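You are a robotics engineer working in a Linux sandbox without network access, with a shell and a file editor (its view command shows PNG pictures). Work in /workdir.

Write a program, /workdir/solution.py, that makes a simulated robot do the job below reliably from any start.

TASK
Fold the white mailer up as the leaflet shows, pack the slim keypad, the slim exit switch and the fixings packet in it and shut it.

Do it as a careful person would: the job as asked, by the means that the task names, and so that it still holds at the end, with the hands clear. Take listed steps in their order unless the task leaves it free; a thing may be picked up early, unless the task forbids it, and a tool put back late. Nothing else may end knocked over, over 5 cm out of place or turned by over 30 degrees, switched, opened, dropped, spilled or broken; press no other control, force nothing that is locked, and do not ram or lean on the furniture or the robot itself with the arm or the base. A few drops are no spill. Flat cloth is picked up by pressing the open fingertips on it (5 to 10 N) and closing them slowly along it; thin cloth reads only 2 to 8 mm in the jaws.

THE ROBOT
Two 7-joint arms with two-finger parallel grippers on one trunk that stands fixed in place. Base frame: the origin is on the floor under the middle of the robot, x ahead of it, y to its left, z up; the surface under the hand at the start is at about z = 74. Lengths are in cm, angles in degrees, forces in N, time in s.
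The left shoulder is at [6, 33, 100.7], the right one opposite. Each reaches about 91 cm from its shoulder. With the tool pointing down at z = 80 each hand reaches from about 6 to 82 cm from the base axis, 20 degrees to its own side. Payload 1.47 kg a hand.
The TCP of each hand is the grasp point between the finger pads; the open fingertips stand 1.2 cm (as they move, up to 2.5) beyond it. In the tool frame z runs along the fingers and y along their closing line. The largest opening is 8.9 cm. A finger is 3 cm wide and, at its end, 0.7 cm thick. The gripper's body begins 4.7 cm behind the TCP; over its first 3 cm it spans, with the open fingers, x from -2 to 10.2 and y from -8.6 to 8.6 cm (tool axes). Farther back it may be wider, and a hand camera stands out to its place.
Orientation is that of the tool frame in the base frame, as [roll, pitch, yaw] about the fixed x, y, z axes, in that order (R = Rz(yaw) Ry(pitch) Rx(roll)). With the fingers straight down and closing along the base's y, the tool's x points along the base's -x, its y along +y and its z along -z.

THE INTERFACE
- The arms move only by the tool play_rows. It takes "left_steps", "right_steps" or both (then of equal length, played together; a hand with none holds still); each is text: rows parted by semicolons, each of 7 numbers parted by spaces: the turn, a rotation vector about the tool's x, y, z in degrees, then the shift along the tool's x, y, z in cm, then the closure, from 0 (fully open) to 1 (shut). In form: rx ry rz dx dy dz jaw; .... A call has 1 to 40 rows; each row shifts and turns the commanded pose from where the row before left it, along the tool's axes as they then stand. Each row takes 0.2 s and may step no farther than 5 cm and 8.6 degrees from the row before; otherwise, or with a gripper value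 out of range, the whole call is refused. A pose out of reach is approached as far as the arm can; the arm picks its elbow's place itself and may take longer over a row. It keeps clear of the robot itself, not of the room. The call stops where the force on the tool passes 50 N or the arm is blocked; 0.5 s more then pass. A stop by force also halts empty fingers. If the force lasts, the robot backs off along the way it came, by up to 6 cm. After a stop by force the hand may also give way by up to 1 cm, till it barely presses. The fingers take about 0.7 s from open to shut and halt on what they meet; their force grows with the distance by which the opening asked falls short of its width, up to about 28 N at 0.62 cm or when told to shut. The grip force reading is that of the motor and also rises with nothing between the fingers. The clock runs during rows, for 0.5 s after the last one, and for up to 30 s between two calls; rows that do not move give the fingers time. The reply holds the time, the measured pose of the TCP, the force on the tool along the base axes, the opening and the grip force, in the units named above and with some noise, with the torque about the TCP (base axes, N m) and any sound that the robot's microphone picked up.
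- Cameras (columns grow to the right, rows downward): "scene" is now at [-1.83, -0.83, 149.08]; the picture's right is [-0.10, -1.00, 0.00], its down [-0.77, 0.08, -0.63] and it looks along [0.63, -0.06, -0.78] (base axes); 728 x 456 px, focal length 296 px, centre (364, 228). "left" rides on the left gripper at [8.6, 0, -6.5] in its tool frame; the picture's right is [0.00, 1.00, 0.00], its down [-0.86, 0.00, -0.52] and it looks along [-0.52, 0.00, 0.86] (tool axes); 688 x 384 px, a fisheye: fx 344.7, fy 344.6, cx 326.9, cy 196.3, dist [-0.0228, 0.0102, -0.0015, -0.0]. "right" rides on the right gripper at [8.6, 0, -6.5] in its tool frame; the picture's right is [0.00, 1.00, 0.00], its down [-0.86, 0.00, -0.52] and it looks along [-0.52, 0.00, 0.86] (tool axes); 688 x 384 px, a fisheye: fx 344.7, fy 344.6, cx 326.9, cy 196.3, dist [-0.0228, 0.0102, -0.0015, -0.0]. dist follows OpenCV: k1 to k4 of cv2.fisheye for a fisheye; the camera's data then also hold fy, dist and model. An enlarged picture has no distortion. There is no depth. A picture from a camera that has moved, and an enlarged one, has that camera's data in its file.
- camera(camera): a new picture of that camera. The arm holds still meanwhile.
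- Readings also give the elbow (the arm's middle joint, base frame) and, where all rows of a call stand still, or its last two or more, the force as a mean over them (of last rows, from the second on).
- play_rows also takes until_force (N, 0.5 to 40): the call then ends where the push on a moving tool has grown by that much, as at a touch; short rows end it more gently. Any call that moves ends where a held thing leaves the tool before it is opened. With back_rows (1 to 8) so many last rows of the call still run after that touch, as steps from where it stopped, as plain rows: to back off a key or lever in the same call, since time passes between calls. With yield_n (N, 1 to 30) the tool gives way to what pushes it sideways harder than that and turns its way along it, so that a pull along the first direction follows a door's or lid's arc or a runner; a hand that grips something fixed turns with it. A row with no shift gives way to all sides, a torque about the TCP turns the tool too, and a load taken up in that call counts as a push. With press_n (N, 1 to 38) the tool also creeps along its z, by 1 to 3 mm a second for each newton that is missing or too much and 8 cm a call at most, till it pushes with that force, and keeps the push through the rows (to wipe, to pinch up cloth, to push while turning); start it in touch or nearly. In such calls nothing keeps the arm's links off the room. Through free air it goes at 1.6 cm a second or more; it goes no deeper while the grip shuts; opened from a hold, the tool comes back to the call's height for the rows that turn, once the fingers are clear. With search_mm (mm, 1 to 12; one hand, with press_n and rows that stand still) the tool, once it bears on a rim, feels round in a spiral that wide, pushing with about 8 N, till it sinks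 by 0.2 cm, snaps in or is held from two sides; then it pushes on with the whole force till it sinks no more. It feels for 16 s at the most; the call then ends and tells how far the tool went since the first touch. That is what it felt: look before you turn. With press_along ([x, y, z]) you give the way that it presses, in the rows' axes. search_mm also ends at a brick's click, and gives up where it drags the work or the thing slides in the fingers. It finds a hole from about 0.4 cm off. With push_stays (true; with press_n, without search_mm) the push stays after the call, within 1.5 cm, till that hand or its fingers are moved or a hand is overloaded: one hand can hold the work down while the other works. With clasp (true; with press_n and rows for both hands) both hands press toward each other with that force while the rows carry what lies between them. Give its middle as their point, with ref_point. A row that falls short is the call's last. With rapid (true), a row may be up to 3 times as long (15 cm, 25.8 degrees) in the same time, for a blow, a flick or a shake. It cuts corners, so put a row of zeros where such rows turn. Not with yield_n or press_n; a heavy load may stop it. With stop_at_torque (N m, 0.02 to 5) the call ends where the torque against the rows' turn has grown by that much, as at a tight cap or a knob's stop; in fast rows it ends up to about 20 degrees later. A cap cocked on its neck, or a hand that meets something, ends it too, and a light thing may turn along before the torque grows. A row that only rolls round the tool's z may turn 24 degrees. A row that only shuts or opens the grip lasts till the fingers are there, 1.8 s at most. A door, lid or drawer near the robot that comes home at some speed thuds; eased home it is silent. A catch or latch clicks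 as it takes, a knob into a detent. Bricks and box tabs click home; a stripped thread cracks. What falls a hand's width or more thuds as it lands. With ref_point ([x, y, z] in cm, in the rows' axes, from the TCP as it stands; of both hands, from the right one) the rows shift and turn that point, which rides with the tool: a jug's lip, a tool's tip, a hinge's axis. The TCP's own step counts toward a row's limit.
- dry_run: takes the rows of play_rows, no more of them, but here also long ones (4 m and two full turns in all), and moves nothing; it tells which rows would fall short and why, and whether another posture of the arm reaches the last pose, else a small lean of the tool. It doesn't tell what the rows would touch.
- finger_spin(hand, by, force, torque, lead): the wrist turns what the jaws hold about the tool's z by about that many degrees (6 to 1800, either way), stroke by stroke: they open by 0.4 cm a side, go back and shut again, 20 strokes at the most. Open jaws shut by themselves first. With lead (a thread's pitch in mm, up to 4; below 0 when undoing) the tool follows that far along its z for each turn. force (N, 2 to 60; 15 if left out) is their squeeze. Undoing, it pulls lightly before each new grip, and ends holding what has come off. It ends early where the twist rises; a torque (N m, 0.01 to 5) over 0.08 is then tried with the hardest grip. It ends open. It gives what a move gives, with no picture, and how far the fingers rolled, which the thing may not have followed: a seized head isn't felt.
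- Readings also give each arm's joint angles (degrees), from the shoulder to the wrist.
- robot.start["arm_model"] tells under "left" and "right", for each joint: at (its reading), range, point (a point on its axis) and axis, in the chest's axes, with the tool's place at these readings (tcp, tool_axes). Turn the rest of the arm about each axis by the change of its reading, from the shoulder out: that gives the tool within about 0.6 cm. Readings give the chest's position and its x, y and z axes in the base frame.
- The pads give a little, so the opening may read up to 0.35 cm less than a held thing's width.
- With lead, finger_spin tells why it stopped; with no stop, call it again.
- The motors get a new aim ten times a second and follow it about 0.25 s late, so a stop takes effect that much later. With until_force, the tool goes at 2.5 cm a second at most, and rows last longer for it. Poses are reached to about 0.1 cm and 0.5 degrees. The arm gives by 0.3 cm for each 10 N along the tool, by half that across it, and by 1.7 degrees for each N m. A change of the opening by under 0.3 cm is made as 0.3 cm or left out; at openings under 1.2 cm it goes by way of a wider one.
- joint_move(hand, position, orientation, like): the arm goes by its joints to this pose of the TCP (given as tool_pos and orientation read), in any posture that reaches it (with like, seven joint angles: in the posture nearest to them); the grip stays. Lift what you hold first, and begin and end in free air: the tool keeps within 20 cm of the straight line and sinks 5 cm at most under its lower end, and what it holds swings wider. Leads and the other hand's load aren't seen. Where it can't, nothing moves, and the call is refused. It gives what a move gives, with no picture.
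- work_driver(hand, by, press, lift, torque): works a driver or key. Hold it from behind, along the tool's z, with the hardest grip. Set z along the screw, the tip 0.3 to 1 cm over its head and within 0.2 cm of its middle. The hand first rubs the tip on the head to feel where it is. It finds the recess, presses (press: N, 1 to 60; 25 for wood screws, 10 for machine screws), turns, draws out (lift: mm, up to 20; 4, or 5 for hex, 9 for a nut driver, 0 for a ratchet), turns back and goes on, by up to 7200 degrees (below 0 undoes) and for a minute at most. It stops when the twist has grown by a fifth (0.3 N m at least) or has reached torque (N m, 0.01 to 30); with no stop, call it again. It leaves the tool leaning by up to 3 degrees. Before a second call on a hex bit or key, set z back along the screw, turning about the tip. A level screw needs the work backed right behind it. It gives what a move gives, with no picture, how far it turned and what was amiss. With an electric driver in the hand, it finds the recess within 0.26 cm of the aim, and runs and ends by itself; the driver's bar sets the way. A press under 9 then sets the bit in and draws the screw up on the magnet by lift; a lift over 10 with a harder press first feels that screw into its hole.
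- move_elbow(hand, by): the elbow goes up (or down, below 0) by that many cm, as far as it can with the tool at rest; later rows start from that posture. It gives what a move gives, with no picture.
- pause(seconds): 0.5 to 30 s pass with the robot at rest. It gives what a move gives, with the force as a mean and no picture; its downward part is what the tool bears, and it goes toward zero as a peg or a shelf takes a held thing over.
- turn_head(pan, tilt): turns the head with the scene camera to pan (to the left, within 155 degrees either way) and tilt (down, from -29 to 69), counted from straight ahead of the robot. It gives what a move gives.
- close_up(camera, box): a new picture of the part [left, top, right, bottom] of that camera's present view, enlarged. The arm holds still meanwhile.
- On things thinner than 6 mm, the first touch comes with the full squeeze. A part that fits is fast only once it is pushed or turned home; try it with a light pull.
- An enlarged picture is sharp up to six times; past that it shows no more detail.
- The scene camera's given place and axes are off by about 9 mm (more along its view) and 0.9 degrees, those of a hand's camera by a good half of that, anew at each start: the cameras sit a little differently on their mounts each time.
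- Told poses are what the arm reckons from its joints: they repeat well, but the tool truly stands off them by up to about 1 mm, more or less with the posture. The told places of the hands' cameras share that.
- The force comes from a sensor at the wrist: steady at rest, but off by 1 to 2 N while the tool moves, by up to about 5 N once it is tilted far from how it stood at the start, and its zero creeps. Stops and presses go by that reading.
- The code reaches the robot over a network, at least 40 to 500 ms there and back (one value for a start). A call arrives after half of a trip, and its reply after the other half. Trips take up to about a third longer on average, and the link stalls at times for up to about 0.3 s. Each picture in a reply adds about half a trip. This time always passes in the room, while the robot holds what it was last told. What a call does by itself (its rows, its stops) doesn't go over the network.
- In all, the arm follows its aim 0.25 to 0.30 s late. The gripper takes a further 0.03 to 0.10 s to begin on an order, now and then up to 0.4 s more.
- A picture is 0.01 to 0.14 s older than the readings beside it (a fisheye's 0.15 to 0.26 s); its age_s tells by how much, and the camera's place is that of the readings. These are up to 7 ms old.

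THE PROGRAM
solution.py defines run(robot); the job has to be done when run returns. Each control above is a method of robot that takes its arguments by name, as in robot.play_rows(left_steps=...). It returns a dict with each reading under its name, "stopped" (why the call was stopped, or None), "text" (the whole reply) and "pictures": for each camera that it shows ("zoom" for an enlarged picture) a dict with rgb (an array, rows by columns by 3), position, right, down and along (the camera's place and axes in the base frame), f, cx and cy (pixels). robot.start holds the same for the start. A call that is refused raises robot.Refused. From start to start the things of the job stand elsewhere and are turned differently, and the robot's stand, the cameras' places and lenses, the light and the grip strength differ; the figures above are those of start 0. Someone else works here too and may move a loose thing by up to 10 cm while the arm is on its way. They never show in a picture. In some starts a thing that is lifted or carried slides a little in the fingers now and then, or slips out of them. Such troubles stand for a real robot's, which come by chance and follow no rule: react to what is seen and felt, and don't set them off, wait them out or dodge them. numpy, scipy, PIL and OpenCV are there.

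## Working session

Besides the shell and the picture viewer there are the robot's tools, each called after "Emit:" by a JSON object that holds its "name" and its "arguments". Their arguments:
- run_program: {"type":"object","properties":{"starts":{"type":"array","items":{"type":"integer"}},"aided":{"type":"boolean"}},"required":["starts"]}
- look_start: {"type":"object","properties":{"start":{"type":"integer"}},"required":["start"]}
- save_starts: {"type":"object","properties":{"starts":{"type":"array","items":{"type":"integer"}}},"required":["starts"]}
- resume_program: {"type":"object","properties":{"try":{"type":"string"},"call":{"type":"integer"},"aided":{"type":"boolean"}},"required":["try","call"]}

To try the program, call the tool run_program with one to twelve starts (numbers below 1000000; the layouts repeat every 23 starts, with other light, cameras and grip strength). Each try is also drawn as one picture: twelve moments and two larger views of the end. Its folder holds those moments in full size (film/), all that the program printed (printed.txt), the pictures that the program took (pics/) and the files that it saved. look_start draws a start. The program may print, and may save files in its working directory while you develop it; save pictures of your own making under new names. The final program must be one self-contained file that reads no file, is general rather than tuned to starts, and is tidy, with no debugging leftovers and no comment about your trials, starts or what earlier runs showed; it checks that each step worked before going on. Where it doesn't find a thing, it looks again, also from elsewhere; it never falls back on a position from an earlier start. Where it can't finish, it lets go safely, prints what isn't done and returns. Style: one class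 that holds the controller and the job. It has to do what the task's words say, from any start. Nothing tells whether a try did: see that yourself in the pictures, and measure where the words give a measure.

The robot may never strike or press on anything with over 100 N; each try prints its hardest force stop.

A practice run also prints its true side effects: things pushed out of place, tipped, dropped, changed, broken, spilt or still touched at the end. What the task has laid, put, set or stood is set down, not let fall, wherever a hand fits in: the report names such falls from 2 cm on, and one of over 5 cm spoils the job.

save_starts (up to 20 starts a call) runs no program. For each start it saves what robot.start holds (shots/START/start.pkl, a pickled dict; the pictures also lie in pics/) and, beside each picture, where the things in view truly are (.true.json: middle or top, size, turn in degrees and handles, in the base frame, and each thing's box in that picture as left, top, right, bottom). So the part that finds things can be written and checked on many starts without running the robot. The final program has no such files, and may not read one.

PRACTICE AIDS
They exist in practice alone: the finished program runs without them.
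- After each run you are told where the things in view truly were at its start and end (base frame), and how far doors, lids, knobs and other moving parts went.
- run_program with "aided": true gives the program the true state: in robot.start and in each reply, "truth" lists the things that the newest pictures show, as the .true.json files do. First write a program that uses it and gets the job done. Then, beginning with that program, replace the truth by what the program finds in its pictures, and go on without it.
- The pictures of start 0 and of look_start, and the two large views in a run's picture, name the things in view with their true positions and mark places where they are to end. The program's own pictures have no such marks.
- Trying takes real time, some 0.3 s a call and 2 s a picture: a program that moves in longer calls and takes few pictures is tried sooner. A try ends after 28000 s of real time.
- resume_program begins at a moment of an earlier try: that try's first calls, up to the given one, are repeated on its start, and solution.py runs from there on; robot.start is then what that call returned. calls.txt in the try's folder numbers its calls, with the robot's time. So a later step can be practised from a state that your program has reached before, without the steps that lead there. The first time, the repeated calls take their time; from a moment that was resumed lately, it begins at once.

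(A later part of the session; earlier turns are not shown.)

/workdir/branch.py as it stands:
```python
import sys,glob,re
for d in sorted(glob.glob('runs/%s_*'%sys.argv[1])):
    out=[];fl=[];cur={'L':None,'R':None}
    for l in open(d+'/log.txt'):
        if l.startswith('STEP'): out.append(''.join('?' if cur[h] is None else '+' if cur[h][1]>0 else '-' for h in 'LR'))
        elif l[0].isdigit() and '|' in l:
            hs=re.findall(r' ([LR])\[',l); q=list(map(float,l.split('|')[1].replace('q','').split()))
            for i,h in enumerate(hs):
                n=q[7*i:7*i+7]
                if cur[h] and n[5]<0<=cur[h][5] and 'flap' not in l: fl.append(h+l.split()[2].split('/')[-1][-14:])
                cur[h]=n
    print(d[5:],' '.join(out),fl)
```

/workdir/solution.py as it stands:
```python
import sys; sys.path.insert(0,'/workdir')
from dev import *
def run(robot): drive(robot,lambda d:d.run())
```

```bash
cd /workdir && python summ.py 067 | cut -c1-330 && python branch.py 067 | tail -20; cp prog.py solution.py
```

```text
## 067_start49 ['471', 't1171', 'clear_hands:1067'] cal  u -0.06 v -0.09 yaw 0.5 worst [-0.1, -0.14, 0.4] measfail 0 strokes 2 parks 1
   BW . 128 . 83 79 . FW 132>78 ears 142>84 144>85 142>84 145>86 OW 82>45 82>44 rollF [22.1, 16.6] clicks ['roll_side*2', 'roll_side*2'] wings 150>. 148>87 flap 140>84
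   ! 152 t391 raise_front/settle_posture:459 left hand OOR: row 9 (row 9: joint 1, 6 at its end (1 is at the shoulder); short by 1.3 cm and 0.0 degrees)
   ! RETREAT Setback('the thing has slipped from the fingers') <308 retreat/back_off:817
   ! RETREAT Setback('the thing has slipped from the fingers') <356 retreat/back_off:817
   wood ['_side:9451.00', '_side:9451.00', 'wing:10321.00', 'wing:10321.00'] inhand ['-0.28', 's-0.35', '-0.42', 's-0.50', '-0.01', 's-0.60']
   frontslip 0.5 -0.8 lifts 4 curl 99>78 99>79 slack 0 drags 4 near 0 held ['87/.'] END ['BW=91.2 FW=89.2 LWT=92.7 L=90.7 RBE=89.6 RFE=89.5 RIW=87.7 RLW=89.0 ROW=89.6 RWT=91.6 TF=88.9']
   P Setback in packing the keypad: the thing has slipped from the fingers.
Setback in packing the exit switch: the thing has slipped from the fingers.
The mailer is folded, packed and shut.
## 067_start64 ['415', 't1138', 'clear_hands:1067'] cal  u -0.09 v -0.01 yaw 0.1 worst [0.1, -0.1, 0.7] measfail 0 strokes 2 parks 1
   BW . 128 . 83 79 . FW 131>78 ears 141>84 145>86 142>84 144>85 OW 80>44 81>44 rollF [6.3, 14.7] clicks ['roll_side*2', 'roll_side*2'] wings 150>. 152>. flap 139>83
   ! 147 t410 raise_front/settle_posture:459 left hand OOR: row 9 (row 9: joint 1, 6 at its end (1 is at the shoulder); short by 0.9 cm and 0.0 degrees)
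   wood ['_side:9451.00', '_side:9451.00', 'wing:10321.00', 'wing:10321.00'] inhand ['-0.56', 's-0.70', '-0.47', 's-0.40', '-0.09', 's0.05']
   frontslip 0.4 -1.1 lifts 3 curl 98>78 93>93/99>79 slack 0 drags 4 near 0 held ['87/86'] END ['BW=91.2 FW=89.1 LWT=93.9 L=90.7 RBE=89.6 RFE=89.5 RIW=87.4 RLW=89.2 ROW=89.6 RWT=91.9 TF=88.9']
   P The mailer is folded, packed and shut.
## 067_start65 ['433', 't1069', 'clear_hands:1067'] cal  u 0.00 v -0.06 yaw -0.5 worst [0.18, -0.13, -0.6] measfail 1 strokes 4 parks 1
   BW . 129 . 84 80 . FW 130>77 ears 142>84 145>86 142>84 143>85 OW 80>43 83>45 rollF [20.1, 6.2] clicks ['roll_side*2', 'roll_side*2'] wings 150>. 149>. flap 139>84
   wood ['_side:9451.00', '_side:9451.00', 'wing:10321.00', 'wing:10321.00'] inhand ['-0.43', 's-0.45', '-0.26', 's-0.40', '0.17', 's0.05']
   frontslip 0.5 -0.9 lifts 3 curl 98>79 99>82 slack 0 drags 4 near 0 held ['86/87'] END ['FW=89.1 LOW=89.6 LWT=92.8 L=90.5 RBE=89.6 RFE=89.5 RIW=88.6 RLW=89.0 ROW=89.6 RWT=90.8 TF=89.1']
   P The mailer is folded, packed and shut.
## 067_start66 ['399', 't1030', 'clear_hands:1067'] cal  u 0.01 v 0.01 yaw 0.5 worst [0.22, -0.08, 0.6] measfail 1 strokes 2 parks 0
   BW . 128 . 83 79 . FW 134>79 ears 142>84 146>86 140>83 142>84 OW 79>43 83>45 rollF [22.8, 17.0] clicks ['roll_side*2', 'roll_side*2'] wings 151>. 149>. flap 138>83
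   wood ['_side:9451.00', '_side:9451.00', 'wing:10321.00', 'wing:10321.00'] inhand ['-0.52', 's-0.55', '-0.39', 's-0.25', '0.', 's0.15']
   frontslip 0.4 -0.6 lifts 3 curl 94>76 99>78 slack 0 drags 4 near 0 held ['87/85'] END ['FW=89.1 LOW=89.6 LWT=92.9 L=90.6 RBE=89.6 RFE=89.5 RIW=88.8 RLW=89.0 ROW=89.6 RWT=90.5 TF=89.0']
   P The mailer is folded, packed and shut.
## 067_start67 ['414', 't1081', 'clear_hands:1067'] cal  u 0.06 v 0.09 yaw -0.1 worst [0.19, 0.09, -0.4] measfail 1 strokes 2 parks 1
   BW . 128 . 83 79 . FW 132>78 ears 143>84 145>86 142>84 144>85 OW 81>44 83>45 rollF [19.8, 17.2] clicks ['roll_side*2', 'roll_side*2'] wings 151>. 148>87 flap 140>84
   ! 145 t387 raise_front/settle_posture:459 left hand OOR: row 9 (row 9: joint 1, 6 at its end (1 is at the shoulder); short by 1.0 cm and 0.0 degrees)
   wood ['_side:9451.00', '_side:9451.00', 'wing:10321.00', 'wing:10321.00'] inhand ['-0.03', 's-0.05', '-0.19', 's-0.40', '0.16', 's0.05']
   frontslip 0.4 -0.9 lifts 3 curl 99>80 99>79 slack 0 drags 4 near 0 held ['87/86'] END ['FW=89.2 LOW=89.6 LWT=92.7 L=90.8 RBE=89.6 RFE=89.5 RIW=87.7 RLW=89.0 ROW=89.6 RWT=91.6 TF=88.8']
   P The mailer is folded, packed and shut.
## 067_start68 ['431', 't1036', 'clear_hands:1067'] cal  u -0.01 v 0.00 yaw -0.6 worst [0.09, -0.09, -0.4] measfail 0 strokes 4 parks 1
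   BW . 128 . 83 79 . FW 132>78 ears 143>85 146>86 142>84 144>85 OW 81>44 82>44 rollF [22.0, 18.7] clicks ['roll_side*2', 'roll_side*2'] wings 149>87 87>87/151>. flap 139>83
   wood ['_side:9451.00', '_side:9451.00', 'wing:10321.00', 'wing:10321.00'] inhand ['-0.39', 's-0.35', '-0.17', 's-0.10', '0.01', 's0.05']
   frontslip 0.4 -0.6 lifts 3 curl 98>78 99>81 slack 0 drags 4 near 0 held ['87/86'] END ['FW=89.1 LOW=89.6 LWT=92.8 L=90.5 RBE=89.6 RFE=89.5 RIW=89.8 RLW=89.0 ROW=89.5 RWT=89.5 TF=89.1']
   P The mailer is folded, packed and shut.
## 067_start69 ['414', 't1050', 'clear_hands:1067'] cal  u -0.05 v 0.01 yaw 0.1 worst [0.17, -0.09, -0.5] measfail 0 strokes 2 parks 1
   BW . 127 . 83 79 . FW 133>79 ears 141>83 145>86 142>84 144>86 OW 82>44 82>44 rollF [16.5, 17.7] clicks ['roll_side*2', 'roll_side*2'] wings 152>. 150>. flap 139>84
   wood ['_side:9451.00', '_side:9451.00', 'wing:10321.00', 'wing:10321.00'] inhand ['-0.54', 's-0.45', '-0.33', 's-0.60', '0.04', 's0.00']
   frontslip 0.3 -0.9 lifts 3 curl 99>79 94>94/99>79 slack 0 drags 4 near 0 held ['./87'] END ['FW=89.1 LOW=89.6 LWT=92.7 L=90.8 RBE=89.6 RFE=89.5 RIW=85.8 RLW=89.0 ROW=89.6 RWT=93.5 TF=88.8']
   P The mailer is folded, packed and shut.
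## 067_start70 ['487', 't1334', 'clear_hands:1067'] cal  u 0.02 v 0.02 yaw 0.1 worst [0.21, 0.09, 0.4] measfail 0 strokes 5 parks 1
   BW . 127 . 83 79 . FW 130>77 ears 142>84 144>85 142>84 144>85 OW 80>44 84>46 rollF [19.0, 17.2] clicks ['roll_side*2', 'roll_side*2'] wings 152>. 149>. flap 140>84
   ! RETREAT Setback('the thing has slipped from the fingers') <395 retreat/back_off:817
   wood ['_side:9451.00', '_side:9451.00', 'wing:10321.00', 'wing:10321.00'] inhand ['0.05', 's0.00', '-0.22', 's-0.40', '0.09', 's0.00']
   frontslip 0.5 -0.9 lifts 4 curl 97>76 93>93/99>78 slack 0 drags 4 near 0 held ['86/86'] END ['FW=89.1 LOW=89.6 LWT=92.6 L=90.5 RBE=89.6 RFE=89.5 RIW=87.1 RLW=89.0 ROW=89.6 RWT=92.3 TF=89.1']
   P Setback in packing the fixings packet: the thing has slipped from the fingers.
The mailer is folded, packed and shut.
## 067_start71 ['466', 't1183', 'clear_hands:1067'] cal  u 0.09 v -0.01 yaw 0.4 worst [0.2, -0.14, -0.5] measfail 0 strokes 6 parks 1
   BW . 128 . 83 79 . FW 129>77 ears 142>84 146>86 141>83 143>85 OW 81>44 83>45 rollF [20.5, 17.8] clicks ['roll_side*2', 'roll_side*2'] wings 150>. 148>86 flap 140>84
   wood ['_side:9451.00', '_side:9451.00', 'wing:10321.00', 'wing:10321.00'] inhand ['-0.19', 's-0.30', '-0.32', 's-0.40', '0.29', 's0.10']
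   frontslip 0.4 -0.9 lifts 4 curl 97>76 93>93/98>78 slack 0 drags 4 near 0 held ['86/.'] END ['BW=91.2 FW=89.1 LFE=89.5 LOW=89.6 LWT=93.2 L=90.5 RBE=89.6 RIW=87.2 RLW=89.0 ROW=89.6 RWT=92.1 TF=89.1']
   P The mailer is folded, packed and shut.
067_start49 ++ ++ -- ++ ++ ++ +- +- +- +- +- +- ++ ++ ++ ++ -+ -- -- ['Laise_front:881']
067_start64 ++ ++ -- ++ ++ ++ +- +- +- +- +- +- +- +- +- ++ -- -+ -- ['Laise_front:881']
067_start65 ++ ++ -- ++ ++ ++ +- +- +- +- +- +- +- +- +- +- -- -+ -- ['Laise_front:881']
067_start66 ++ ++ -- ++ ++ ++ +- +- +- +- +- +- +- +- +- +- -- -+ -- []
067_start67 ++ ++ -- ++ ++ ++ +- +- +- +- +- +- +- +- +- +- -- -+ -+ ['Laise_front:881']
067_start68 ++ ++ -- ++ ++ ++ +- +- +- +- +- +- +- +- +- ++ -- -+ -- []
067_start69 ++ ++ -- ++ ++ ++ +- +- +- +- +- +- +- +- +- +- -- -+ -- ['Laise_front:881']
067_start70 ++ ++ -- ++ ++ ++ +- +- +- +- +- +- +- +- ++ +- -+ -- -- []
067_start71 ++ ++ -- ++ ++ ++ +- +- +- +- +- +- +- +- +- ++ +- ++ ++ []
```

View /workdir/runs/067_start70/film.png

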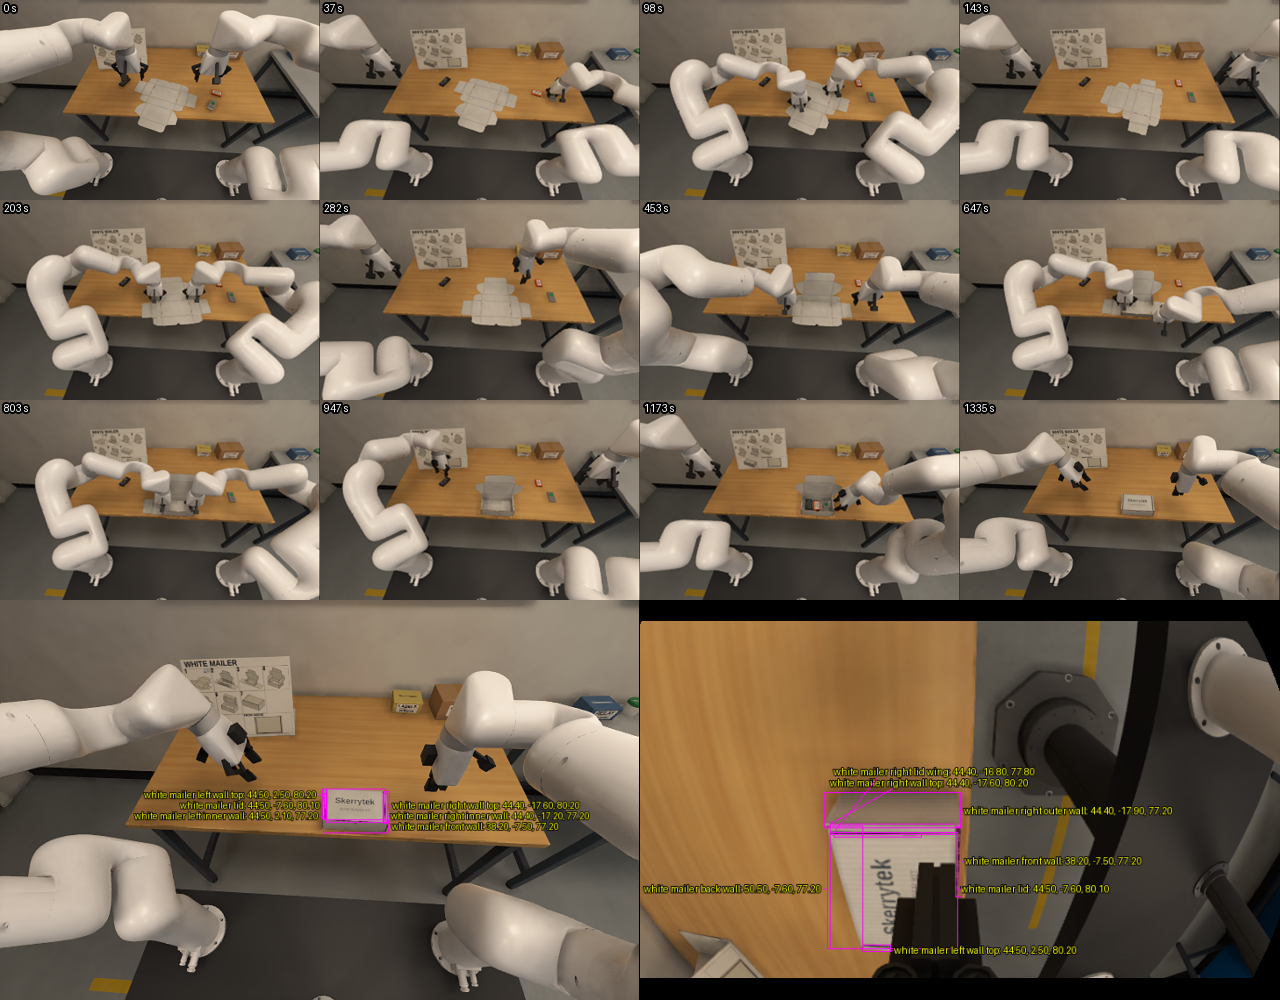

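```bash
cd /workdir && cp prog.py solution.py && cmp prog.py solution.py && grep -c truth solution.py
```

```text
0
```

Emit:
{"name": "run_program", "arguments": {"starts": [100,101,102,103,104,105,106,107,108,109,110,111]}}

```text
start 100: the program ran to its end; ended at 1026 s after 412 calls; force stops 0; side effects: none; picture: runs/068_start100/film.png
truly, at the start (base frame, cm): white mailer middle [58.8, -4.0, 74.1], turned -85.0 degrees; slim keypad middle [57.7, 45.0, 74.8], turned 20.0 degrees; white mailer inside top [59.2, -4.0, 74.3], turned -85.0 degrees; slim exit switch middle [73.6, -20.8, 74.8], turned 169.0 degrees; fixings packet middle [72.9, -31.4, 74.8], turned 156.0 degrees; white mailer left front ear middle [48.7, 7.9, 74.1], turned to -0.0 degrees (shut 90.0, open 0.0); white mailer left inner wall middle [57.1, 16.0, 74.1], turned to 0.0 degrees (shut 90.0, open 0.0); white mailer left wall top middle [57.4, 12.7, 74.1], turned to 0.0 degrees (shut 90.0, open 0.0); white mailer left outer wall middle [57.6, 9.3, 74.1], turned to 0.0 degrees (shut 90.0, open 0.0); white mailer front wall middle [49.6, -4.8, 74.1], turned to 0.0 degrees (shut 90.0, open 0.0); white mailer left back ear middle [66.7, 9.4, 74.1], turned to 0.0 degrees (shut 90.0, open 0.0); white mailer back wall middle [67.9, -3.3, 74.1], turned to -0.0 degrees (shut 90.0, open 0.0)
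truly, at the end (base frame, cm): white mailer middle [44.6, -8.1, 74.1], turned -94.0 degrees; slim keypad middle [45.5, -2.0, 75.1], turned -94.0 degrees; white mailer right wall top middle [44.0, -18.1, 80.2], turned to 90.6 degrees (shut 90.0, open 0.0); white mailer right lid wing middle [44.0, -17.3, 77.8], turned to 89.0 degrees (shut 90.0, open 0.0); white mailer right outer wall middle [44.0, -18.4, 77.2], turned to 89.6 degrees (shut 90.0, open 0.0); white mailer right inner wall middle [44.0, -17.7, 77.2], turned to 88.7 degrees (shut 90.0, open 0.0); white mailer right back ear middle [47.3, -18.3, 77.0], turned to 89.6 degrees (shut 90.0, open 0.0); white mailer lid middle [44.7, -8.1, 80.0], turned to 90.8 degrees (shut 90.0, open 0.0); white mailer left wall top middle [45.3, 1.9, 80.2], turned to 93.5 degrees (shut 90.0, open 0.0); white mailer front wall middle [38.5, -7.7, 77.2], turned to 89.2 degrees (shut 90.0, open 0.0); white mailer tuck flap middle [38.7, -7.7, 77.1], turned to 88.8 degrees (shut 90.0, open 0.0); white mailer left outer wall middle [45.3, 2.3, 77.2], turned to 89.6 degrees (shut 90.0, open 0.0); white mailer back wall middle [50.7, -8.5, 77.2], turned to 91.2 degrees (shut 90.0, open 0.0); white mailer left lid wing middle [45.2, 1.1, 77.8], turned to 89.2 degrees (shut 90.0, open 0.0); white mailer left inner wall middle [45.3, 1.5, 77.2], turned to 85.8 degrees (shut 90.0, open 0.0)
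truly, parts that move: white mailer left front ear turns from 90 (shut) to 0 (open) degrees: -0 at the start, -0 to 162 on the way, 89.7 at the end; white mailer left inner wall turns from 90 (shut) to 0 (open) degrees: 0 at the start, 0 to 102.2 on the way, 85.8 at the end; white mailer left wall top turns from 90 (shut) to 0 (open) degrees: 0 at the start, -0.2 to 98.1 on the way, 93.5 at the end; white mailer left outer wall turns from 90 (shut) to 0 (open) degrees: 0 at the start, -3.3 to 90.5 on the way, 89.6 at the end; white mailer front wall turns from 90 (shut) to 0 (open) degrees: 0 at the start, 0 to 133 on the way, 89.2 at the end; white mailer left back ear turns from 90 (shut) to 0 (open) degrees: 0 at the start, -4.2 to 143.6 on the way, 89.6 at the end; white mailer back wall turns from 90 (shut) to 0 (open) degrees: -0 at the start, -0 to 127.5 on the way, 91.2 at the end; white mailer right front ear turns from 90 (shut) to 0 (open) degrees: -0 at the start, -0 to 142.5 on the way, 89.5 at the end
The mailer is folded, packed and shut.

start 101: the program ran to its end; ended at 1066 s after 434 calls; force stops 0; side effects: none; picture: runs/068_start101/film.png
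truly, at the start (base frame, cm): white mailer middle [61.6, 8.0, 74.1], turned 36.0 degrees; slim keypad middle [57.2, 53.3, 74.8], turned 21.0 degrees; white mailer inside top [61.4, 8.4, 74.3], turned 36.0 degrees; slim exit switch middle [56.5, -31.0, 74.8], turned -2.0 degrees; fixings packet middle [59.2, -14.6, 74.8], turned -76.0 degrees; white mailer left lid wing middle [41.5, 16.1, 74.1], turned to 0.0 degrees (shut 90.0, open 0.0); white mailer lid middle [50.8, 22.8, 74.1], turned to -0.0 degrees (shut 90.0, open 0.0); white mailer tuck flap middle [45.7, 29.8, 74.1], turned to -0.0 degrees (shut 90.0, open 0.0); white mailer left back ear middle [46.0, 7.8, 74.1], turned to 0.0 degrees (shut 90.0, open 0.0); white mailer back wall middle [56.2, 15.5, 74.1], turned to -0.0 degrees (shut 90.0, open 0.0); white mailer left inner wall middle [45.4, -3.8, 74.1], turned to 0.0 degrees (shut 90.0, open 0.0); white mailer left wall top middle [48.0, -1.9, 74.1], turned to 0.0 degrees (shut 90.0, open 0.0); white mailer left front ear middle [56.7, -6.8, 74.1], turned to -0.0 degrees (shut 90.0, open 0.0); white mailer left outer wall middle [50.8, 0.1, 74.1], turned to 0.0 degrees (shut 90.0, open 0.0); white mailer right lid wing middle [60.0, 29.6, 74.1], turned to 0.0 degrees (shut 90.0, open 0.0); white mailer right back ear middle [66.5, 22.9, 74.1], turned to 0.0 degrees (shut 90.0, open 0.0)
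truly, at the end (base frame, cm): white mailer middle [44.5, -7.8, 74.1], turned -89.0 degrees; slim keypad middle [44.9, -2.0, 75.1], turned -90.0 degrees; white mailer inside top [44.9, -7.8, 74.3], turned -89.0 degrees; fixings packet middle [44.7, -7.7, 75.1], turned 89.0 degrees; white mailer right wall top middle [44.6, -17.8, 80.2], turned to 92.3 degrees (shut 90.0, open 0.0); white mailer right lid wing middle [44.6, -17.1, 77.8], turned to 89.0 degrees (shut 90.0, open 0.0); white mailer right outer wall middle [44.6, -18.2, 77.2], turned to 89.6 degrees (shut 90.0, open 0.0); white mailer right inner wall middle [44.6, -17.5, 77.2], turned to 87.0 degrees (shut 90.0, open 0.0); white mailer right back ear middle [48.0, -17.8, 77.0], turned to 89.6 degrees (shut 90.0, open 0.0); white mailer lid middle [44.5, -7.8, 80.1], turned to 90.3 degrees (shut 90.0, open 0.0); white mailer tuck flap middle [38.6, -7.9, 77.2], turned to 89.3 degrees (shut 90.0, open 0.0); white mailer front wall middle [38.3, -7.9, 77.2], turned to 89.1 degrees (shut 90.0, open 0.0); white mailer left wall top middle [44.3, 2.2, 80.2], turned to 93.9 degrees (shut 90.0, open 0.0); white mailer left outer wall middle [44.3, 2.5, 77.2], turned to 89.6 degrees (shut 90.0, open 0.0); white mailer back wall middle [50.6, -7.7, 77.2], turned to 91.2 degrees (shut 90.0, open 0.0); white mailer left lid wing middle [44.3, 1.4, 77.8], turned to 89.0 degrees (shut 90.0, open 0.0)
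truly, parts that move: white mailer left lid wing turns from 90 (shut) to 0 (open) degrees: 0 at the start, 0 to 150.8 on the way, 89 at the end; white mailer lid turns from 90 (shut) to 0 (open) degrees: -0 at the start, -56.1 to 91 on the way, 90.3 at the end; white mailer tuck flap turns from 90 (shut) to 0 (open) degrees: -0 at the start, -55.3 to 139.1 on the way, 89.3 at the end; white mailer left back ear turns from 90 (shut) to 0 (open) degrees: 0 at the start, -4.2 to 141.1 on the way, 89.6 at the end; white mailer back wall turns from 90 (shut) to 0 (open) degrees: -0 at the start, -0 to 128 on the way, 91.2 at the end; white mailer left inner wall turns from 90 (shut) to 0 (open) degrees: 0 at the start, 0 to 99.1 on the way, 85.4 at the end; white mailer left wall top turns from 90 (shut) to 0 (open) degrees: 0 at the start, -0.2 to 99.4 on the way, 93.9 at the end; white mailer left front ear turns from 90 (shut) to 0 (open) degrees: -0 at the start, -0 to 144.1 on the way, 89.5 at the end
The mailer is folded, packed and shut.

start 102: the program ran to its end; ended at 1088 s after 455 calls; force stops 0; side effects: none; picture: runs/068_start102/film.png
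truly, at the start (base frame, cm): white mailer middle [56.0, 2.5, 74.1], turned -88.0 degrees; slim keypad middle [68.2, 25.1, 74.8], turned 137.0 degrees; white mailer inside top [56.4, 2.5, 74.3], turned -88.0 degrees; slim exit switch middle [44.8, -36.2, 74.8], turned 122.0 degrees; fixings packet middle [76.1, -25.8, 74.8], turned 82.0 degrees; white mailer right front ear middle [47.4, -10.6, 74.1], turned to -0.0 degrees (shut 90.0, open 0.0); white mailer right inner wall middle [56.8, -17.6, 74.1], turned to 0.0 degrees (shut 90.0, open 0.0); white mailer right wall top middle [56.6, -14.3, 74.1], turned to 0.0 degrees (shut 90.0, open 0.0); white mailer right outer wall middle [56.5, -10.9, 74.1], turned to 0.0 degrees (shut 90.0, open 0.0); white mailer left front ear middle [46.4, 14.9, 74.1], turned to -0.0 degrees (shut 90.0, open 0.0); white mailer front wall middle [46.8, 2.1, 74.1], turned to 0.0 degrees (shut 90.0, open 0.0); white mailer right back ear middle [65.5, -9.9, 74.1], turned to 0.0 degrees (shut 90.0, open 0.0); white mailer left outer wall middle [55.4, 15.9, 74.1], turned to 0.0 degrees (shut 90.0, open 0.0); white mailer left wall top middle [55.3, 19.3, 74.1], turned to 0.0 degrees (shut 90.0, open 0.0); white mailer left inner wall middle [55.2, 22.6, 74.1], turned to 0.0 degrees (shut 90.0, open 0.0); white mailer back wall middle [65.2, 2.9, 74.1], turned to -0.0 degrees (shut 90.0, open 0.0)
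truly, at the end (base frame, cm): white mailer middle [44.0, -7.4, 74.1], turned -90.0 degrees; slim keypad middle [44.5, -1.4, 75.1], turned 90.0 degrees; white mailer inside top [44.4, -7.4, 74.3], turned -90.0 degrees; fixings packet middle [44.7, -7.3, 75.1], turned 90.0 degrees; white mailer right wall top middle [44.0, -17.4, 80.2], turned to 92.8 degrees (shut 90.0, open 0.0); white mailer right lid wing middle [44.0, -16.6, 77.8], turned to 89.0 degrees (shut 90.0, open 0.0); white mailer right outer wall middle [44.0, -17.7, 77.2], turned to 89.6 degrees (shut 90.0, open 0.0); white mailer right inner wall middle [44.0, -17.0, 77.2], turned to 86.5 degrees (shut 90.0, open 0.0); white mailer right back ear middle [47.3, -17.4, 77.0], turned to 89.6 degrees (shut 90.0, open 0.0); white mailer lid middle [44.0, -7.4, 80.0], turned to 90.8 degrees (shut 90.0, open 0.0); white mailer left wall top middle [44.0, 2.7, 80.2], turned to 92.8 degrees (shut 90.0, open 0.0); white mailer front wall middle [37.8, -7.4, 77.2], turned to 89.1 degrees (shut 90.0, open 0.0); white mailer tuck flap middle [38.1, -7.4, 77.1], turned to 88.8 degrees (shut 90.0, open 0.0); white mailer left outer wall middle [44.0, 3.0, 77.2], turned to 89.6 degrees (shut 90.0, open 0.0); white mailer back wall middle [50.1, -7.4, 77.2], turned to 91.2 degrees (shut 90.0, open 0.0); white mailer left lid wing middle [44.0, 1.9, 77.8], turned to 89.0 degrees (shut 90.0, open 0.0)
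truly, parts that move: white mailer right front ear turns from 90 (shut) to 0 (open) degrees: -0 at the start, -0 to 144.4 on the way, 89.5 at the end; white mailer right inner wall turns from 90 (shut) to 0 (open) degrees: 0 at the start, 0 to 99.1 on the way, 86.5 at the end; white mailer right wall top turns from 90 (shut) to 0 (open) degrees: 0 at the start, 0 to 98.8 on the way, 92.8 at the end; white mailer right outer wall turns from 90 (shut) to 0 (open) degrees: 0 at the start, 0 to 90.4 on the way, 89.6 at the end; white mailer left front ear turns from 90 (shut) to 0 (open) degrees: -0 at the start, -0 to 144.6 on the way, 90 at the end; white mailer front wall turns from 90 (shut) to 0 (open) degrees: 0 at the start, 0 to 131.2 on the way, 89.1 at the end; white mailer right back ear turns from 90 (shut) to 0 (open) degrees: 0 at the start, -1.2 to 142.3 on the way, 89.6 at the end; white mailer left outer wall turns from 90 (shut) to 0 (open) degrees: 0 at the start, -1.8 to 90.4 on the way, 89.6 at the end
Setback in laying out the blank: the thing has slipped from the fingers.
Setback in packing the fixings packet: the thing has slipped from the fingers.
The mailer is folded, packed and shut.

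start 103: the program ran to its end; ended at 1007 s after 413 calls; force stops 0; side effects: none; picture: runs/068_start103/film.png
truly, at the start (base frame, cm): white mailer middle [48.9, 3.2, 74.1], turned -101.0 degrees; slim keypad middle [64.9, 29.3, 74.8], turned 49.0 degrees; white mailer inside top [49.3, 3.1, 74.3], turned -101.0 degrees; slim exit switch middle [63.3, -27.9, 74.8], turned -65.0 degrees; fixings packet middle [66.7, -18.9, 74.8], turned -84.0 degrees; white mailer left wall top middle [52.1, 19.7, 74.1], turned to 0.0 degrees (shut 90.0, open 0.0); white mailer left inner wall middle [52.7, 23.0, 74.1], turned to 0.0 degrees (shut 90.0, open 0.0); white mailer left outer wall middle [51.4, 16.4, 74.1], turned to 0.0 degrees (shut 90.0, open 0.0); white mailer left front ear middle [42.4, 17.4, 74.1], turned to -0.0 degrees (shut 90.0, open 0.0); white mailer right back ear middle [55.4, -11.0, 74.1], turned to 0.0 degrees (shut 90.0, open 0.0); white mailer right inner wall middle [45.1, -16.5, 74.1], turned to 0.0 degrees (shut 90.0, open 0.0); white mailer left back ear middle [60.2, 14.0, 74.1], turned to 0.0 degrees (shut 90.0, open 0.0); white mailer right wall top middle [45.7, -13.3, 74.1], turned to 0.0 degrees (shut 90.0, open 0.0); white mailer right lid wing middle [64.7, -11.5, 74.1], turned to 0.0 degrees (shut 90.0, open 0.0); white mailer right outer wall middle [46.3, -9.9, 74.1], turned to 0.0 degrees (shut 90.0, open 0.0); white mailer front wall middle [39.9, 5.0, 74.1], turned to 0.0 degrees (shut 90.0, open 0.0)
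truly, at the end (base frame, cm): white mailer middle [44.2, -6.4, 74.1], turned -91.0 degrees; slim keypad middle [44.9, -0.2, 75.1], turned -91.0 degrees; white mailer right wall top middle [44.1, -16.4, 80.2], turned to 91.2 degrees (shut 90.0, open 0.0); white mailer right lid wing middle [44.0, -15.6, 77.8], turned to 89.0 degrees (shut 90.0, open 0.0); white mailer right outer wall middle [44.1, -16.7, 77.2], turned to 89.6 degrees (shut 90.0, open 0.0); white mailer right inner wall middle [44.1, -16.0, 77.2], turned to 88.1 degrees (shut 90.0, open 0.0); white mailer right back ear middle [47.4, -16.4, 77.0], turned to 89.6 degrees (shut 90.0, open 0.0); white mailer lid middle [44.2, -6.4, 80.1], turned to 90.4 degrees (shut 90.0, open 0.0); white mailer left wall top middle [44.3, 3.6, 80.2], turned to 92.8 degrees (shut 90.0, open 0.0); white mailer tuck flap middle [38.3, -6.3, 77.2], turned to 89.2 degrees (shut 90.0, open 0.0); white mailer front wall middle [38.0, -6.3, 77.2], turned to 89.1 degrees (shut 90.0, open 0.0); white mailer left outer wall middle [44.3, 4.0, 77.2], turned to 89.6 degrees (shut 90.0, open 0.0); white mailer back wall middle [50.2, -6.5, 77.2], turned to 91.2 degrees (shut 90.0, open 0.0); white mailer left lid wing middle [44.2, 2.8, 77.8], turned to 89.0 degrees (shut 90.0, open 0.0); white mailer left inner wall middle [44.3, 3.2, 77.2], turned to 86.5 degrees (shut 90.0, open 0.0)
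truly, parts that move: white mailer left wall top turns from 90 (shut) to 0 (open) degrees: 0 at the start, -0.1 to 99.6 on the way, 92.8 at the end; white mailer left inner wall turns from 90 (shut) to 0 (open) degrees: 0 at the start, 0 to 105.5 on the way, 86.5 at the end; white mailer left outer wall turns from 90 (shut) to 0 (open) degrees: 0 at the start, -4.1 to 90.5 on the way, 89.6 at the end; white mailer left front ear turns from 90 (shut) to 0 (open) degrees: -0 at the start, -0 to 145.2 on the way, 89.5 at the end; white mailer right back ear turns from 90 (shut) to 0 (open) degrees: 0 at the start, -1.3 to 141.3 on the way, 89.6 at the end; white mailer right inner wall turns from 90 (shut) to 0 (open) degrees: 0 at the start, 0 to 109.6 on the way, 88.1 at the end; white mailer left back ear turns from 90 (shut) to 0 (open) degrees: 0 at the start, -4.5 to 141.4 on the way, 89.6 at the end; white mailer right wall top turns from 90 (shut) to 0 (open) degrees: 0 at the start, 0 to 99.2 on the way, 91.2 at the end
The mailer is folded, packed and shut.

start 104: the program ran to its end; ended at 1185 s after 437 calls; force stops 0; side effects: none; picture: runs/068_start104/film.png
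truly, at the start (base frame, cm): white mailer middle [55.5, 1.3, 74.1], turned 40.0 degrees; slim keypad middle [57.0, 48.1, 74.8], turned -88.0 degrees; white mailer inside top [55.3, 1.6, 74.3], turned 40.0 degrees; slim exit switch middle [44.2, -22.4, 74.8], turned 161.0 degrees; fixings packet middle [52.9, -29.3, 74.8], turned 163.0 degrees; white mailer left inner wall middle [40.0, -11.5, 74.1], turned to 0.0 degrees (shut 90.0, open 0.0); white mailer left wall top middle [42.6, -9.4, 74.1], turned to 0.0 degrees (shut 90.0, open 0.0); white mailer left outer wall middle [45.2, -7.2, 74.1], turned to 0.0 degrees (shut 90.0, open 0.0); white mailer lid middle [43.9, 15.4, 74.1], turned to -0.0 degrees (shut 90.0, open 0.0); white mailer left front ear middle [51.5, -13.8, 74.1], turned to -0.0 degrees (shut 90.0, open 0.0); white mailer back wall middle [49.6, 8.4, 74.1], turned to -0.0 degrees (shut 90.0, open 0.0); white mailer tuck flap middle [38.3, 22.1, 74.1], turned to -0.0 degrees (shut 90.0, open 0.0); white mailer left lid wing middle [35.0, 8.1, 74.1], turned to 0.0 degrees (shut 90.0, open 0.0); white mailer right lid wing middle [52.6, 22.8, 74.1], turned to 0.0 degrees (shut 90.0, open 0.0); white mailer left back ear middle [39.9, 0.2, 74.1], turned to 0.0 degrees (shut 90.0, open 0.0); white mailer right back ear middle [59.5, 16.4, 74.1], turned to 0.0 degrees (shut 90.0, open 0.0)
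truly, at the end (base frame, cm): white mailer middle [44.7, -8.4, 74.1], turned -90.0 degrees; slim keypad middle [44.9, -2.7, 75.1], turned -90.0 degrees; white mailer inside top [45.1, -8.4, 74.3], turned -90.0 degrees; fixings packet middle [45.0, -8.4, 75.1], turned -90.0 degrees; white mailer right wall top middle [44.7, -18.5, 80.2], turned to 92.5 degrees (shut 90.0, open 0.0); white mailer right lid wing middle [44.7, -17.7, 77.8], turned to 89.0 degrees (shut 90.0, open 0.0); white mailer right outer wall middle [44.7, -18.8, 77.2], turned to 89.6 degrees (shut 90.0, open 0.0); white mailer right inner wall middle [44.7, -18.1, 77.2], turned to 86.8 degrees (shut 90.0, open 0.0); white mailer right back ear middle [48.1, -18.4, 77.0], turned to 89.6 degrees (shut 90.0, open 0.0); white mailer lid middle [44.7, -8.4, 80.0], turned to 90.8 degrees (shut 90.0, open 0.0); white mailer front wall middle [38.5, -8.5, 77.2], turned to 89.1 degrees (shut 90.0, open 0.0); white mailer tuck flap middle [38.8, -8.5, 77.1], turned to 88.8 degrees (shut 90.0, open 0.0); white mailer left wall top middle [44.7, 1.6, 80.2], turned to 92.8 degrees (shut 90.0, open 0.0); white mailer back wall middle [50.8, -8.4, 77.2], turned to 91.2 degrees (shut 90.0, open 0.0); white mailer left outer wall middle [44.7, 1.9, 77.2], turned to 89.6 degrees (shut 90.0, open 0.0); white mailer left lid wing middle [44.7, 0.8, 77.8], turned to 89.0 degrees (shut 90.0, open 0.0)
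truly, parts that move: white mailer left inner wall turns from 90 (shut) to 0 (open) degrees: 0 at the start, 0 to 109.3 on the way, 86.5 at the end; white mailer left wall top turns from 90 (shut) to 0 (open) degrees: 0 at the start, -0.1 to 99.6 on the way, 92.8 at the end; white mailer left outer wall turns from 90 (shut) to 0 (open) degrees: 0 at the start, -2.3 to 90.5 on the way, 89.6 at the end; white mailer lid turns from 90 (shut) to 0 (open) degrees: -0 at the start, -55.5 to 91 on the way, 90.8 at the end; white mailer left front ear turns from 90 (shut) to 0 (open) degrees: -0 at the start, -0 to 144.1 on the way, 89.5 at the end; white mailer back wall turns from 90 (shut) to 0 (open) degrees: -0 at the start, -0 to 127.7 on the way, 91.2 at the end; white mailer tuck flap turns from 90 (shut) to 0 (open) degrees: -0 at the start, -54.6 to 139.5 on the way, 88.8 at the end; white mailer left lid wing turns from 90 (shut) to 0 (open) degrees: 0 at the start, 0 to 150.7 on the way, 89 at the end
The mailer is folded, packed and shut.

start 105: the program ran to its end; ended at 747 s after 294 calls; force stops 0; side effects: none; picture: runs/068_start105/film.png
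truly, at the start (base frame, cm): white mailer middle [56.5, 3.9, 74.1], turned -113.0 degrees; slim keypad middle [66.9, 39.4, 74.8], turned 9.0 degrees; white mailer inside top [56.9, 3.8, 74.3], turned -113.0 degrees; slim exit switch middle [52.6, -28.5, 74.8], turned -33.0 degrees; fixings packet middle [76.0, -23.6, 74.8], turned 97.0 degrees; white mailer right inner wall middle [48.8, -14.6, 74.1], turned to 0.0 degrees (shut 90.0, open 0.0); white mailer right wall top middle [50.1, -11.6, 74.1], turned to 0.0 degrees (shut 90.0, open 0.0); white mailer right outer wall middle [51.4, -8.4, 74.1], turned to 0.0 degrees (shut 90.0, open 0.0); white mailer right back ear middle [60.0, -11.3, 74.1], turned to 0.0 degrees (shut 90.0, open 0.0); white mailer right front ear middle [43.3, -4.3, 74.1], turned to -0.0 degrees (shut 90.0, open 0.0); white mailer right lid wing middle [69.1, -13.7, 74.1], turned to 0.0 degrees (shut 90.0, open 0.0); white mailer left front ear middle [53.0, 19.2, 74.1], turned to -0.0 degrees (shut 90.0, open 0.0); white mailer back wall middle [65.0, 0.4, 74.1], turned to -0.0 degrees (shut 90.0, open 0.0); white mailer front wall middle [48.0, 7.5, 74.1], turned to 0.0 degrees (shut 90.0, open 0.0); white mailer lid middle [73.4, -3.0, 74.1], turned to -0.0 degrees (shut 90.0, open 0.0); white mailer left outer wall middle [61.7, 16.3, 74.1], turned to 0.0 degrees (shut 90.0, open 0.0)
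truly, at the end (base frame, cm): white mailer middle [48.6, -6.8, 74.2], turned -90.0 degrees; slim keypad middle [66.9, 39.4, 74.8], turned 9.0 degrees; white mailer inside top [49.0, -6.8, 74.3], turned -90.0 degrees; slim exit switch middle [61.2, -40.3, 74.8], turned 90.0 degrees; fixings packet middle [68.1, -50.1, 74.8], turned 90.0 degrees; white mailer right inner wall middle [48.6, -26.9, 74.2], turned to 0.0 degrees (shut 90.0, open 0.0); white mailer right wall top middle [48.6, -23.6, 74.2], turned to 0.0 degrees (shut 90.0, open 0.0); white mailer right outer wall middle [48.6, -20.2, 74.2], turned to 0.0 degrees (shut 90.0, open 0.0); white mailer right front ear middle [39.5, -19.5, 74.2], turned to 0.0 degrees (shut 90.0, open 0.0); white mailer right back ear middle [57.7, -19.5, 74.2], turned to 0.0 degrees (shut 90.0, open 0.0)
truly, parts that move: white mailer right inner wall turns from 90 (shut) to 0 (open) degrees: 0 at the start, 0 to 0 on the way, 0 at the end; white mailer right wall top turns from 90 (shut) to 0 (open) degrees: 0 at the start, 0 to 0.1 on the way, 0 at the end; white mailer right outer wall turns from 90 (shut) to 0 (open) degrees: 0 at the start, 0 to 0.4 on the way, 0 at the end; white mailer right back ear turns from 90 (shut) to 0 (open) degrees: 0 at the start, 0 to 0 on the way, 0 at the end; white mailer right front ear turns from 90 (shut) to 0 (open) degrees: -0 at the start, -0 to -0 on the way, 0 at the end; white mailer right lid wing turns from 90 (shut) to 0 (open) degrees: 0 at the start, 0 to 0 on the way, 0 at the end; white mailer left front ear turns from 90 (shut) to 0 (open) degrees: -0 at the start, -0 to -0 on the way, 0 at the end; white mailer back wall turns from 90 (shut) to 0 (open) degrees: -0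 at the start, -0 to -0 on the way, -0 at the end
Setback in laying out the blank: the fixings packet is not in the fingers.
Setback in raising the back wall: a pose is out of reach.
While drawing back: a pose is out of reach.
While drawing back: a pose is out of reach.
Setback in raising the back wall: a pose is out of reach.
While drawing back: a pose is out of reach.
While drawing back: a pose is out of reach.
Setback in raising the back wall: a pose is out of reach.
While drawing back: a pose is out of reach.
While drawing back: a pose is out of reach.
Setback in raising the back wall: a pose is out of reach.
While drawing back: a pose is out of reach.
While drawing back: a pose is out of reach.
Setback in raising the back wall: a pose is out of reach.
While drawing back: a pose is out of reach.
While drawing back: a pose is out of reach.
Setback in raising the back wall: a pose is out of reach.
While drawing back: a pose is out of reach.
While drawing back: a pose is out of reach.
Not done: raising the back wall, raising the front wall, folding the left back ear, folding the left front ear, folding the right back ear, folding the right front ear, raising the right side, rolling the right side in, raising the left side, rolling the left side in, packing the keypad, packing the exit switch, packing the fixings packet, folding the left wing, folding the right wing, folding the tuck flap, shutting the lid, clearing the hands.

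start 106: the program ran to its end; ended at 1162 s after 444 calls; force stops 0; side effects: none; picture: runs/068_start106/film.png
truly, at the start (base frame, cm): white mailer middle [55.3, -2.8, 74.1], turned -114.0 degrees; slim keypad middle [55.0, 27.3, 74.8], turned -140.0 degrees; white mailer inside top [55.7, -3.0, 74.3], turned -114.0 degrees; slim exit switch middle [45.3, -37.6, 74.8], turned -140.0 degrees; fixings packet middle [87.2, -21.6, 74.8], turned 126.0 degrees; white mailer left front ear middle [52.3, 12.5, 74.1], turned to -0.0 degrees (shut 90.0, open 0.0); white mailer front wall middle [47.0, 1.0, 74.1], turned to 0.0 degrees (shut 90.0, open 0.0); white mailer left outer wall middle [60.9, 9.4, 74.1], turned to 0.0 degrees (shut 90.0, open 0.0); white mailer left wall top middle [62.3, 12.5, 74.1], turned to 0.0 degrees (shut 90.0, open 0.0); white mailer left inner wall middle [63.7, 15.5, 74.1], turned to 0.0 degrees (shut 90.0, open 0.0); white mailer right inner wall middle [47.0, -21.1, 74.1], turned to 0.0 degrees (shut 90.0, open 0.0); white mailer right wall top middle [48.4, -18.1, 74.1], turned to 0.0 degrees (shut 90.0, open 0.0); white mailer right front ear middle [41.8, -10.7, 74.1], turned to -0.0 degrees (shut 90.0, open 0.0); white mailer right outer wall middle [49.8, -15.0, 74.1], turned to 0.0 degrees (shut 90.0, open 0.0); white mailer left back ear middle [68.9, 5.0, 74.1], turned to 0.0 degrees (shut 90.0, open 0.0); white mailer back wall middle [63.7, -6.6, 74.1], turned to -0.0 degrees (shut 90.0, open 0.0)
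truly, at the end (base frame, cm): white mailer middle [44.2, -7.5, 74.1], turned -93.0 degrees; slim keypad middle [45.0, -1.2, 75.1], turned 87.0 degrees; white mailer right wall top middle [43.7, -17.5, 80.2], turned to 91.7 degrees (shut 90.0, open 0.0); white mailer right lid wing middle [43.8, -16.7, 77.8], turned to 89.0 degrees (shut 90.0, open 0.0); white mailer right outer wall middle [43.7, -17.8, 77.2], turned to 89.6 degrees (shut 90.0, open 0.0); white mailer right inner wall middle [43.8, -17.1, 77.2], turned to 87.6 degrees (shut 90.0, open 0.0); white mailer right back ear middle [47.1, -17.6, 77.0], turned to 89.6 degrees (shut 90.0, open 0.0); white mailer lid middle [44.2, -7.5, 80.1], turned to 90.4 degrees (shut 90.0, open 0.0); white mailer tuck flap middle [38.3, -7.2, 77.2], turned to 89.2 degrees (shut 90.0, open 0.0); white mailer front wall middle [38.0, -7.2, 77.2], turned to 89.1 degrees (shut 90.0, open 0.0); white mailer left wall top middle [44.7, 2.5, 80.2], turned to 94.0 degrees (shut 90.0, open 0.0); white mailer back wall middle [50.3, -7.7, 77.2], turned to 91.2 degrees (shut 90.0, open 0.0); white mailer left outer wall middle [44.7, 2.9, 77.2], turned to 89.6 degrees (shut 90.0, open 0.0); white mailer left lid wing middle [44.6, 1.8, 77.8], turned to 89.0 degrees (shut 90.0, open 0.0); white mailer left inner wall middle [44.6, 2.2, 77.2], turned to 85.3 degrees (shut 90.0, open 0.0)
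truly, parts that move: white mailer left front ear turns from 90 (shut) to 0 (open) degrees: -0 at the start, -0 to 144.1 on the way, 89.5 at the end; white mailer front wall turns from 90 (shut) to 0 (open) degrees: 0 at the start, 0 to 129.6 on the way, 89.1 at the end; white mailer left outer wall turns from 90 (shut) to 0 (open) degrees: 0 at the start, -3.7 to 90.4 on the way, 89.6 at the end; white mailer left wall top turns from 90 (shut) to 0 (open) degrees: 0 at the start, -0.1 to 99.1 on the way, 94 at the end; white mailer left inner wall turns from 90 (shut) to 0 (open) degrees: 0 at the start, 0 to 98.7 on the way, 85.3 at the end; white mailer right inner wall turns from 90 (shut) to 0 (open) degrees: 0 at the start, 0 to 109.5 on the way, 87.6 at the end; white mailer right wall top turns from 90 (shut) to 0 (open) degrees: 0 at the start, 0 to 96.5 on the way, 91.7 at the end; white mailer right front ear turns from 90 (shut) to 0 (open) degrees: -0 at the start, -0 to 144.9 on the way, 89.5 at the end
Setback in laying out the blank: the exit switch is not in the fingers.
The mailer is folded, packed and shut.

start 107: the program ran to its end; ended at 1035 s after 437 calls; force stops 0; side effects: none; picture: runs/068_start107/film.png
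truly, at the start (base frame, cm): white mailer middle [56.8, -1.1, 74.1], turned -119.0 degrees; slim keypad middle [69.3, 35.6, 74.8], turned 148.0 degrees; white mailer inside top [57.2, -1.3, 74.3], turned -119.0 degrees; slim exit switch middle [68.1, -32.3, 74.8], turned 52.0 degrees; fixings packet middle [54.1, -36.7, 74.8], turned 67.0 degrees; white mailer front wall middle [48.8, 3.3, 74.1], turned to 0.0 degrees (shut 90.0, open 0.0); white mailer left front ear middle [55.0, 14.4, 74.1], turned to -0.0 degrees (shut 90.0, open 0.0); white mailer right inner wall middle [47.2, -18.8, 74.1], turned to 0.0 degrees (shut 90.0, open 0.0); white mailer right wall top middle [48.8, -15.9, 74.1], turned to 0.0 degrees (shut 90.0, open 0.0); white mailer right back ear middle [58.7, -16.7, 74.1], turned to 0.0 degrees (shut 90.0, open 0.0); white mailer right outer wall middle [50.4, -12.9, 74.1], turned to 0.0 degrees (shut 90.0, open 0.0); white mailer left outer wall middle [63.3, 10.6, 74.1], turned to 0.0 degrees (shut 90.0, open 0.0); white mailer right front ear middle [42.8, -8.0, 74.1], turned to -0.0 degrees (shut 90.0, open 0.0); white mailer right lid wing middle [67.4, -20.0, 74.1], turned to 0.0 degrees (shut 90.0, open 0.0); white mailer left wall top middle [64.9, 13.6, 74.1], turned to 0.0 degrees (shut 90.0, open 0.0); white mailer left inner wall middle [66.5, 16.5, 74.1], turned to 0.0 degrees (shut 90.0, open 0.0)
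truly, at the end (base frame, cm): white mailer middle [49.5, -8.2, 74.1], turned -94.0 degrees; slim keypad middle [50.4, -2.6, 75.1], turned 86.0 degrees; fixings packet middle [49.6, -8.2, 75.1], turned 87.0 degrees; white mailer right wall top middle [48.9, -18.2, 80.3], turned to 90.3 degrees (shut 90.0, open 0.0); white mailer right lid wing middle [48.9, -17.5, 77.8], turned to 89.0 degrees (shut 90.0, open 0.0); white mailer right outer wall middle [48.8, -18.6, 77.2], turned to 89.5 degrees (shut 90.0, open 0.0); white mailer right inner wall middle [48.9, -17.9, 77.2], turned to 89.1 degrees (shut 90.0, open 0.0); white mailer right back ear middle [52.2, -18.4, 77.0], turned to 89.6 degrees (shut 90.0, open 0.0); white mailer lid middle [49.5, -8.2, 80.0], turned to 90.7 degrees (shut 90.0, open 0.0); white mailer left wall top middle [50.2, 1.8, 80.2], turned to 92.8 degrees (shut 90.0, open 0.0); white mailer front wall middle [43.3, -7.8, 77.2], turned to 89.2 degrees (shut 90.0, open 0.0); white mailer tuck flap middle [43.6, -7.9, 77.1], turned to 88.9 degrees (shut 90.0, open 0.0); white mailer left outer wall middle [50.2, 2.1, 77.2], turned to 89.6 degrees (shut 90.0, open 0.0); white mailer back wall middle [55.6, -8.6, 77.2], turned to 91.2 degrees (shut 90.0, open 0.0); white mailer left lid wing middle [50.1, 1.0, 77.8], turned to 89.0 degrees (shut 90.0, open 0.0); white mailer left inner wall middle [50.1, 1.4, 77.2], turned to 86.6 degrees (shut 90.0, open 0.0)
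truly, parts that move: white mailer front wall turns from 90 (shut) to 0 (open) degrees: 0 at the start, 0 to 128.9 on the way, 89.2 at the end; white mailer left front ear turns from 90 (shut) to 0 (open) degrees: -0 at the start, -0 to 146 on the way, 89.5 at the end; white mailer right inner wall turns from 90 (shut) to 0 (open) degrees: 0 at the start, 0 to 109.1 on the way, 89.1 at the end; white mailer right wall top turns from 90 (shut) to 0 (open) degrees: 0 at the start, 0 to 93.8 on the way, 90.3 at the end; white mailer right back ear turns from 90 (shut) to 0 (open) degrees: 0 at the start, -1.2 to 141.1 on the way, 89.6 at the end; white mailer right outer wall turns from 90 (shut) to 0 (open) degrees: 0 at the start, 0 to 90.4 on the way, 89.5 at the end; white mailer left outer wall turns from 90 (shut) to 0 (open) degrees: 0 at the start, -3.8 to 90.4 on the way, 89.6 at the end; white mailer right front ear turns from 90 (shut) to 0 (open) degrees: -0 at the start, -0 to 145.8 on the way, 89.5 at the end
Setback in packing the exit switch: the thing has slipped from the fingers.
The mailer is folded, packed and shut.

start 108: the program ran to its end; ended at 1238 s after 435 calls; force stops 0; side effects: none; picture: runs/068_start108/film.png
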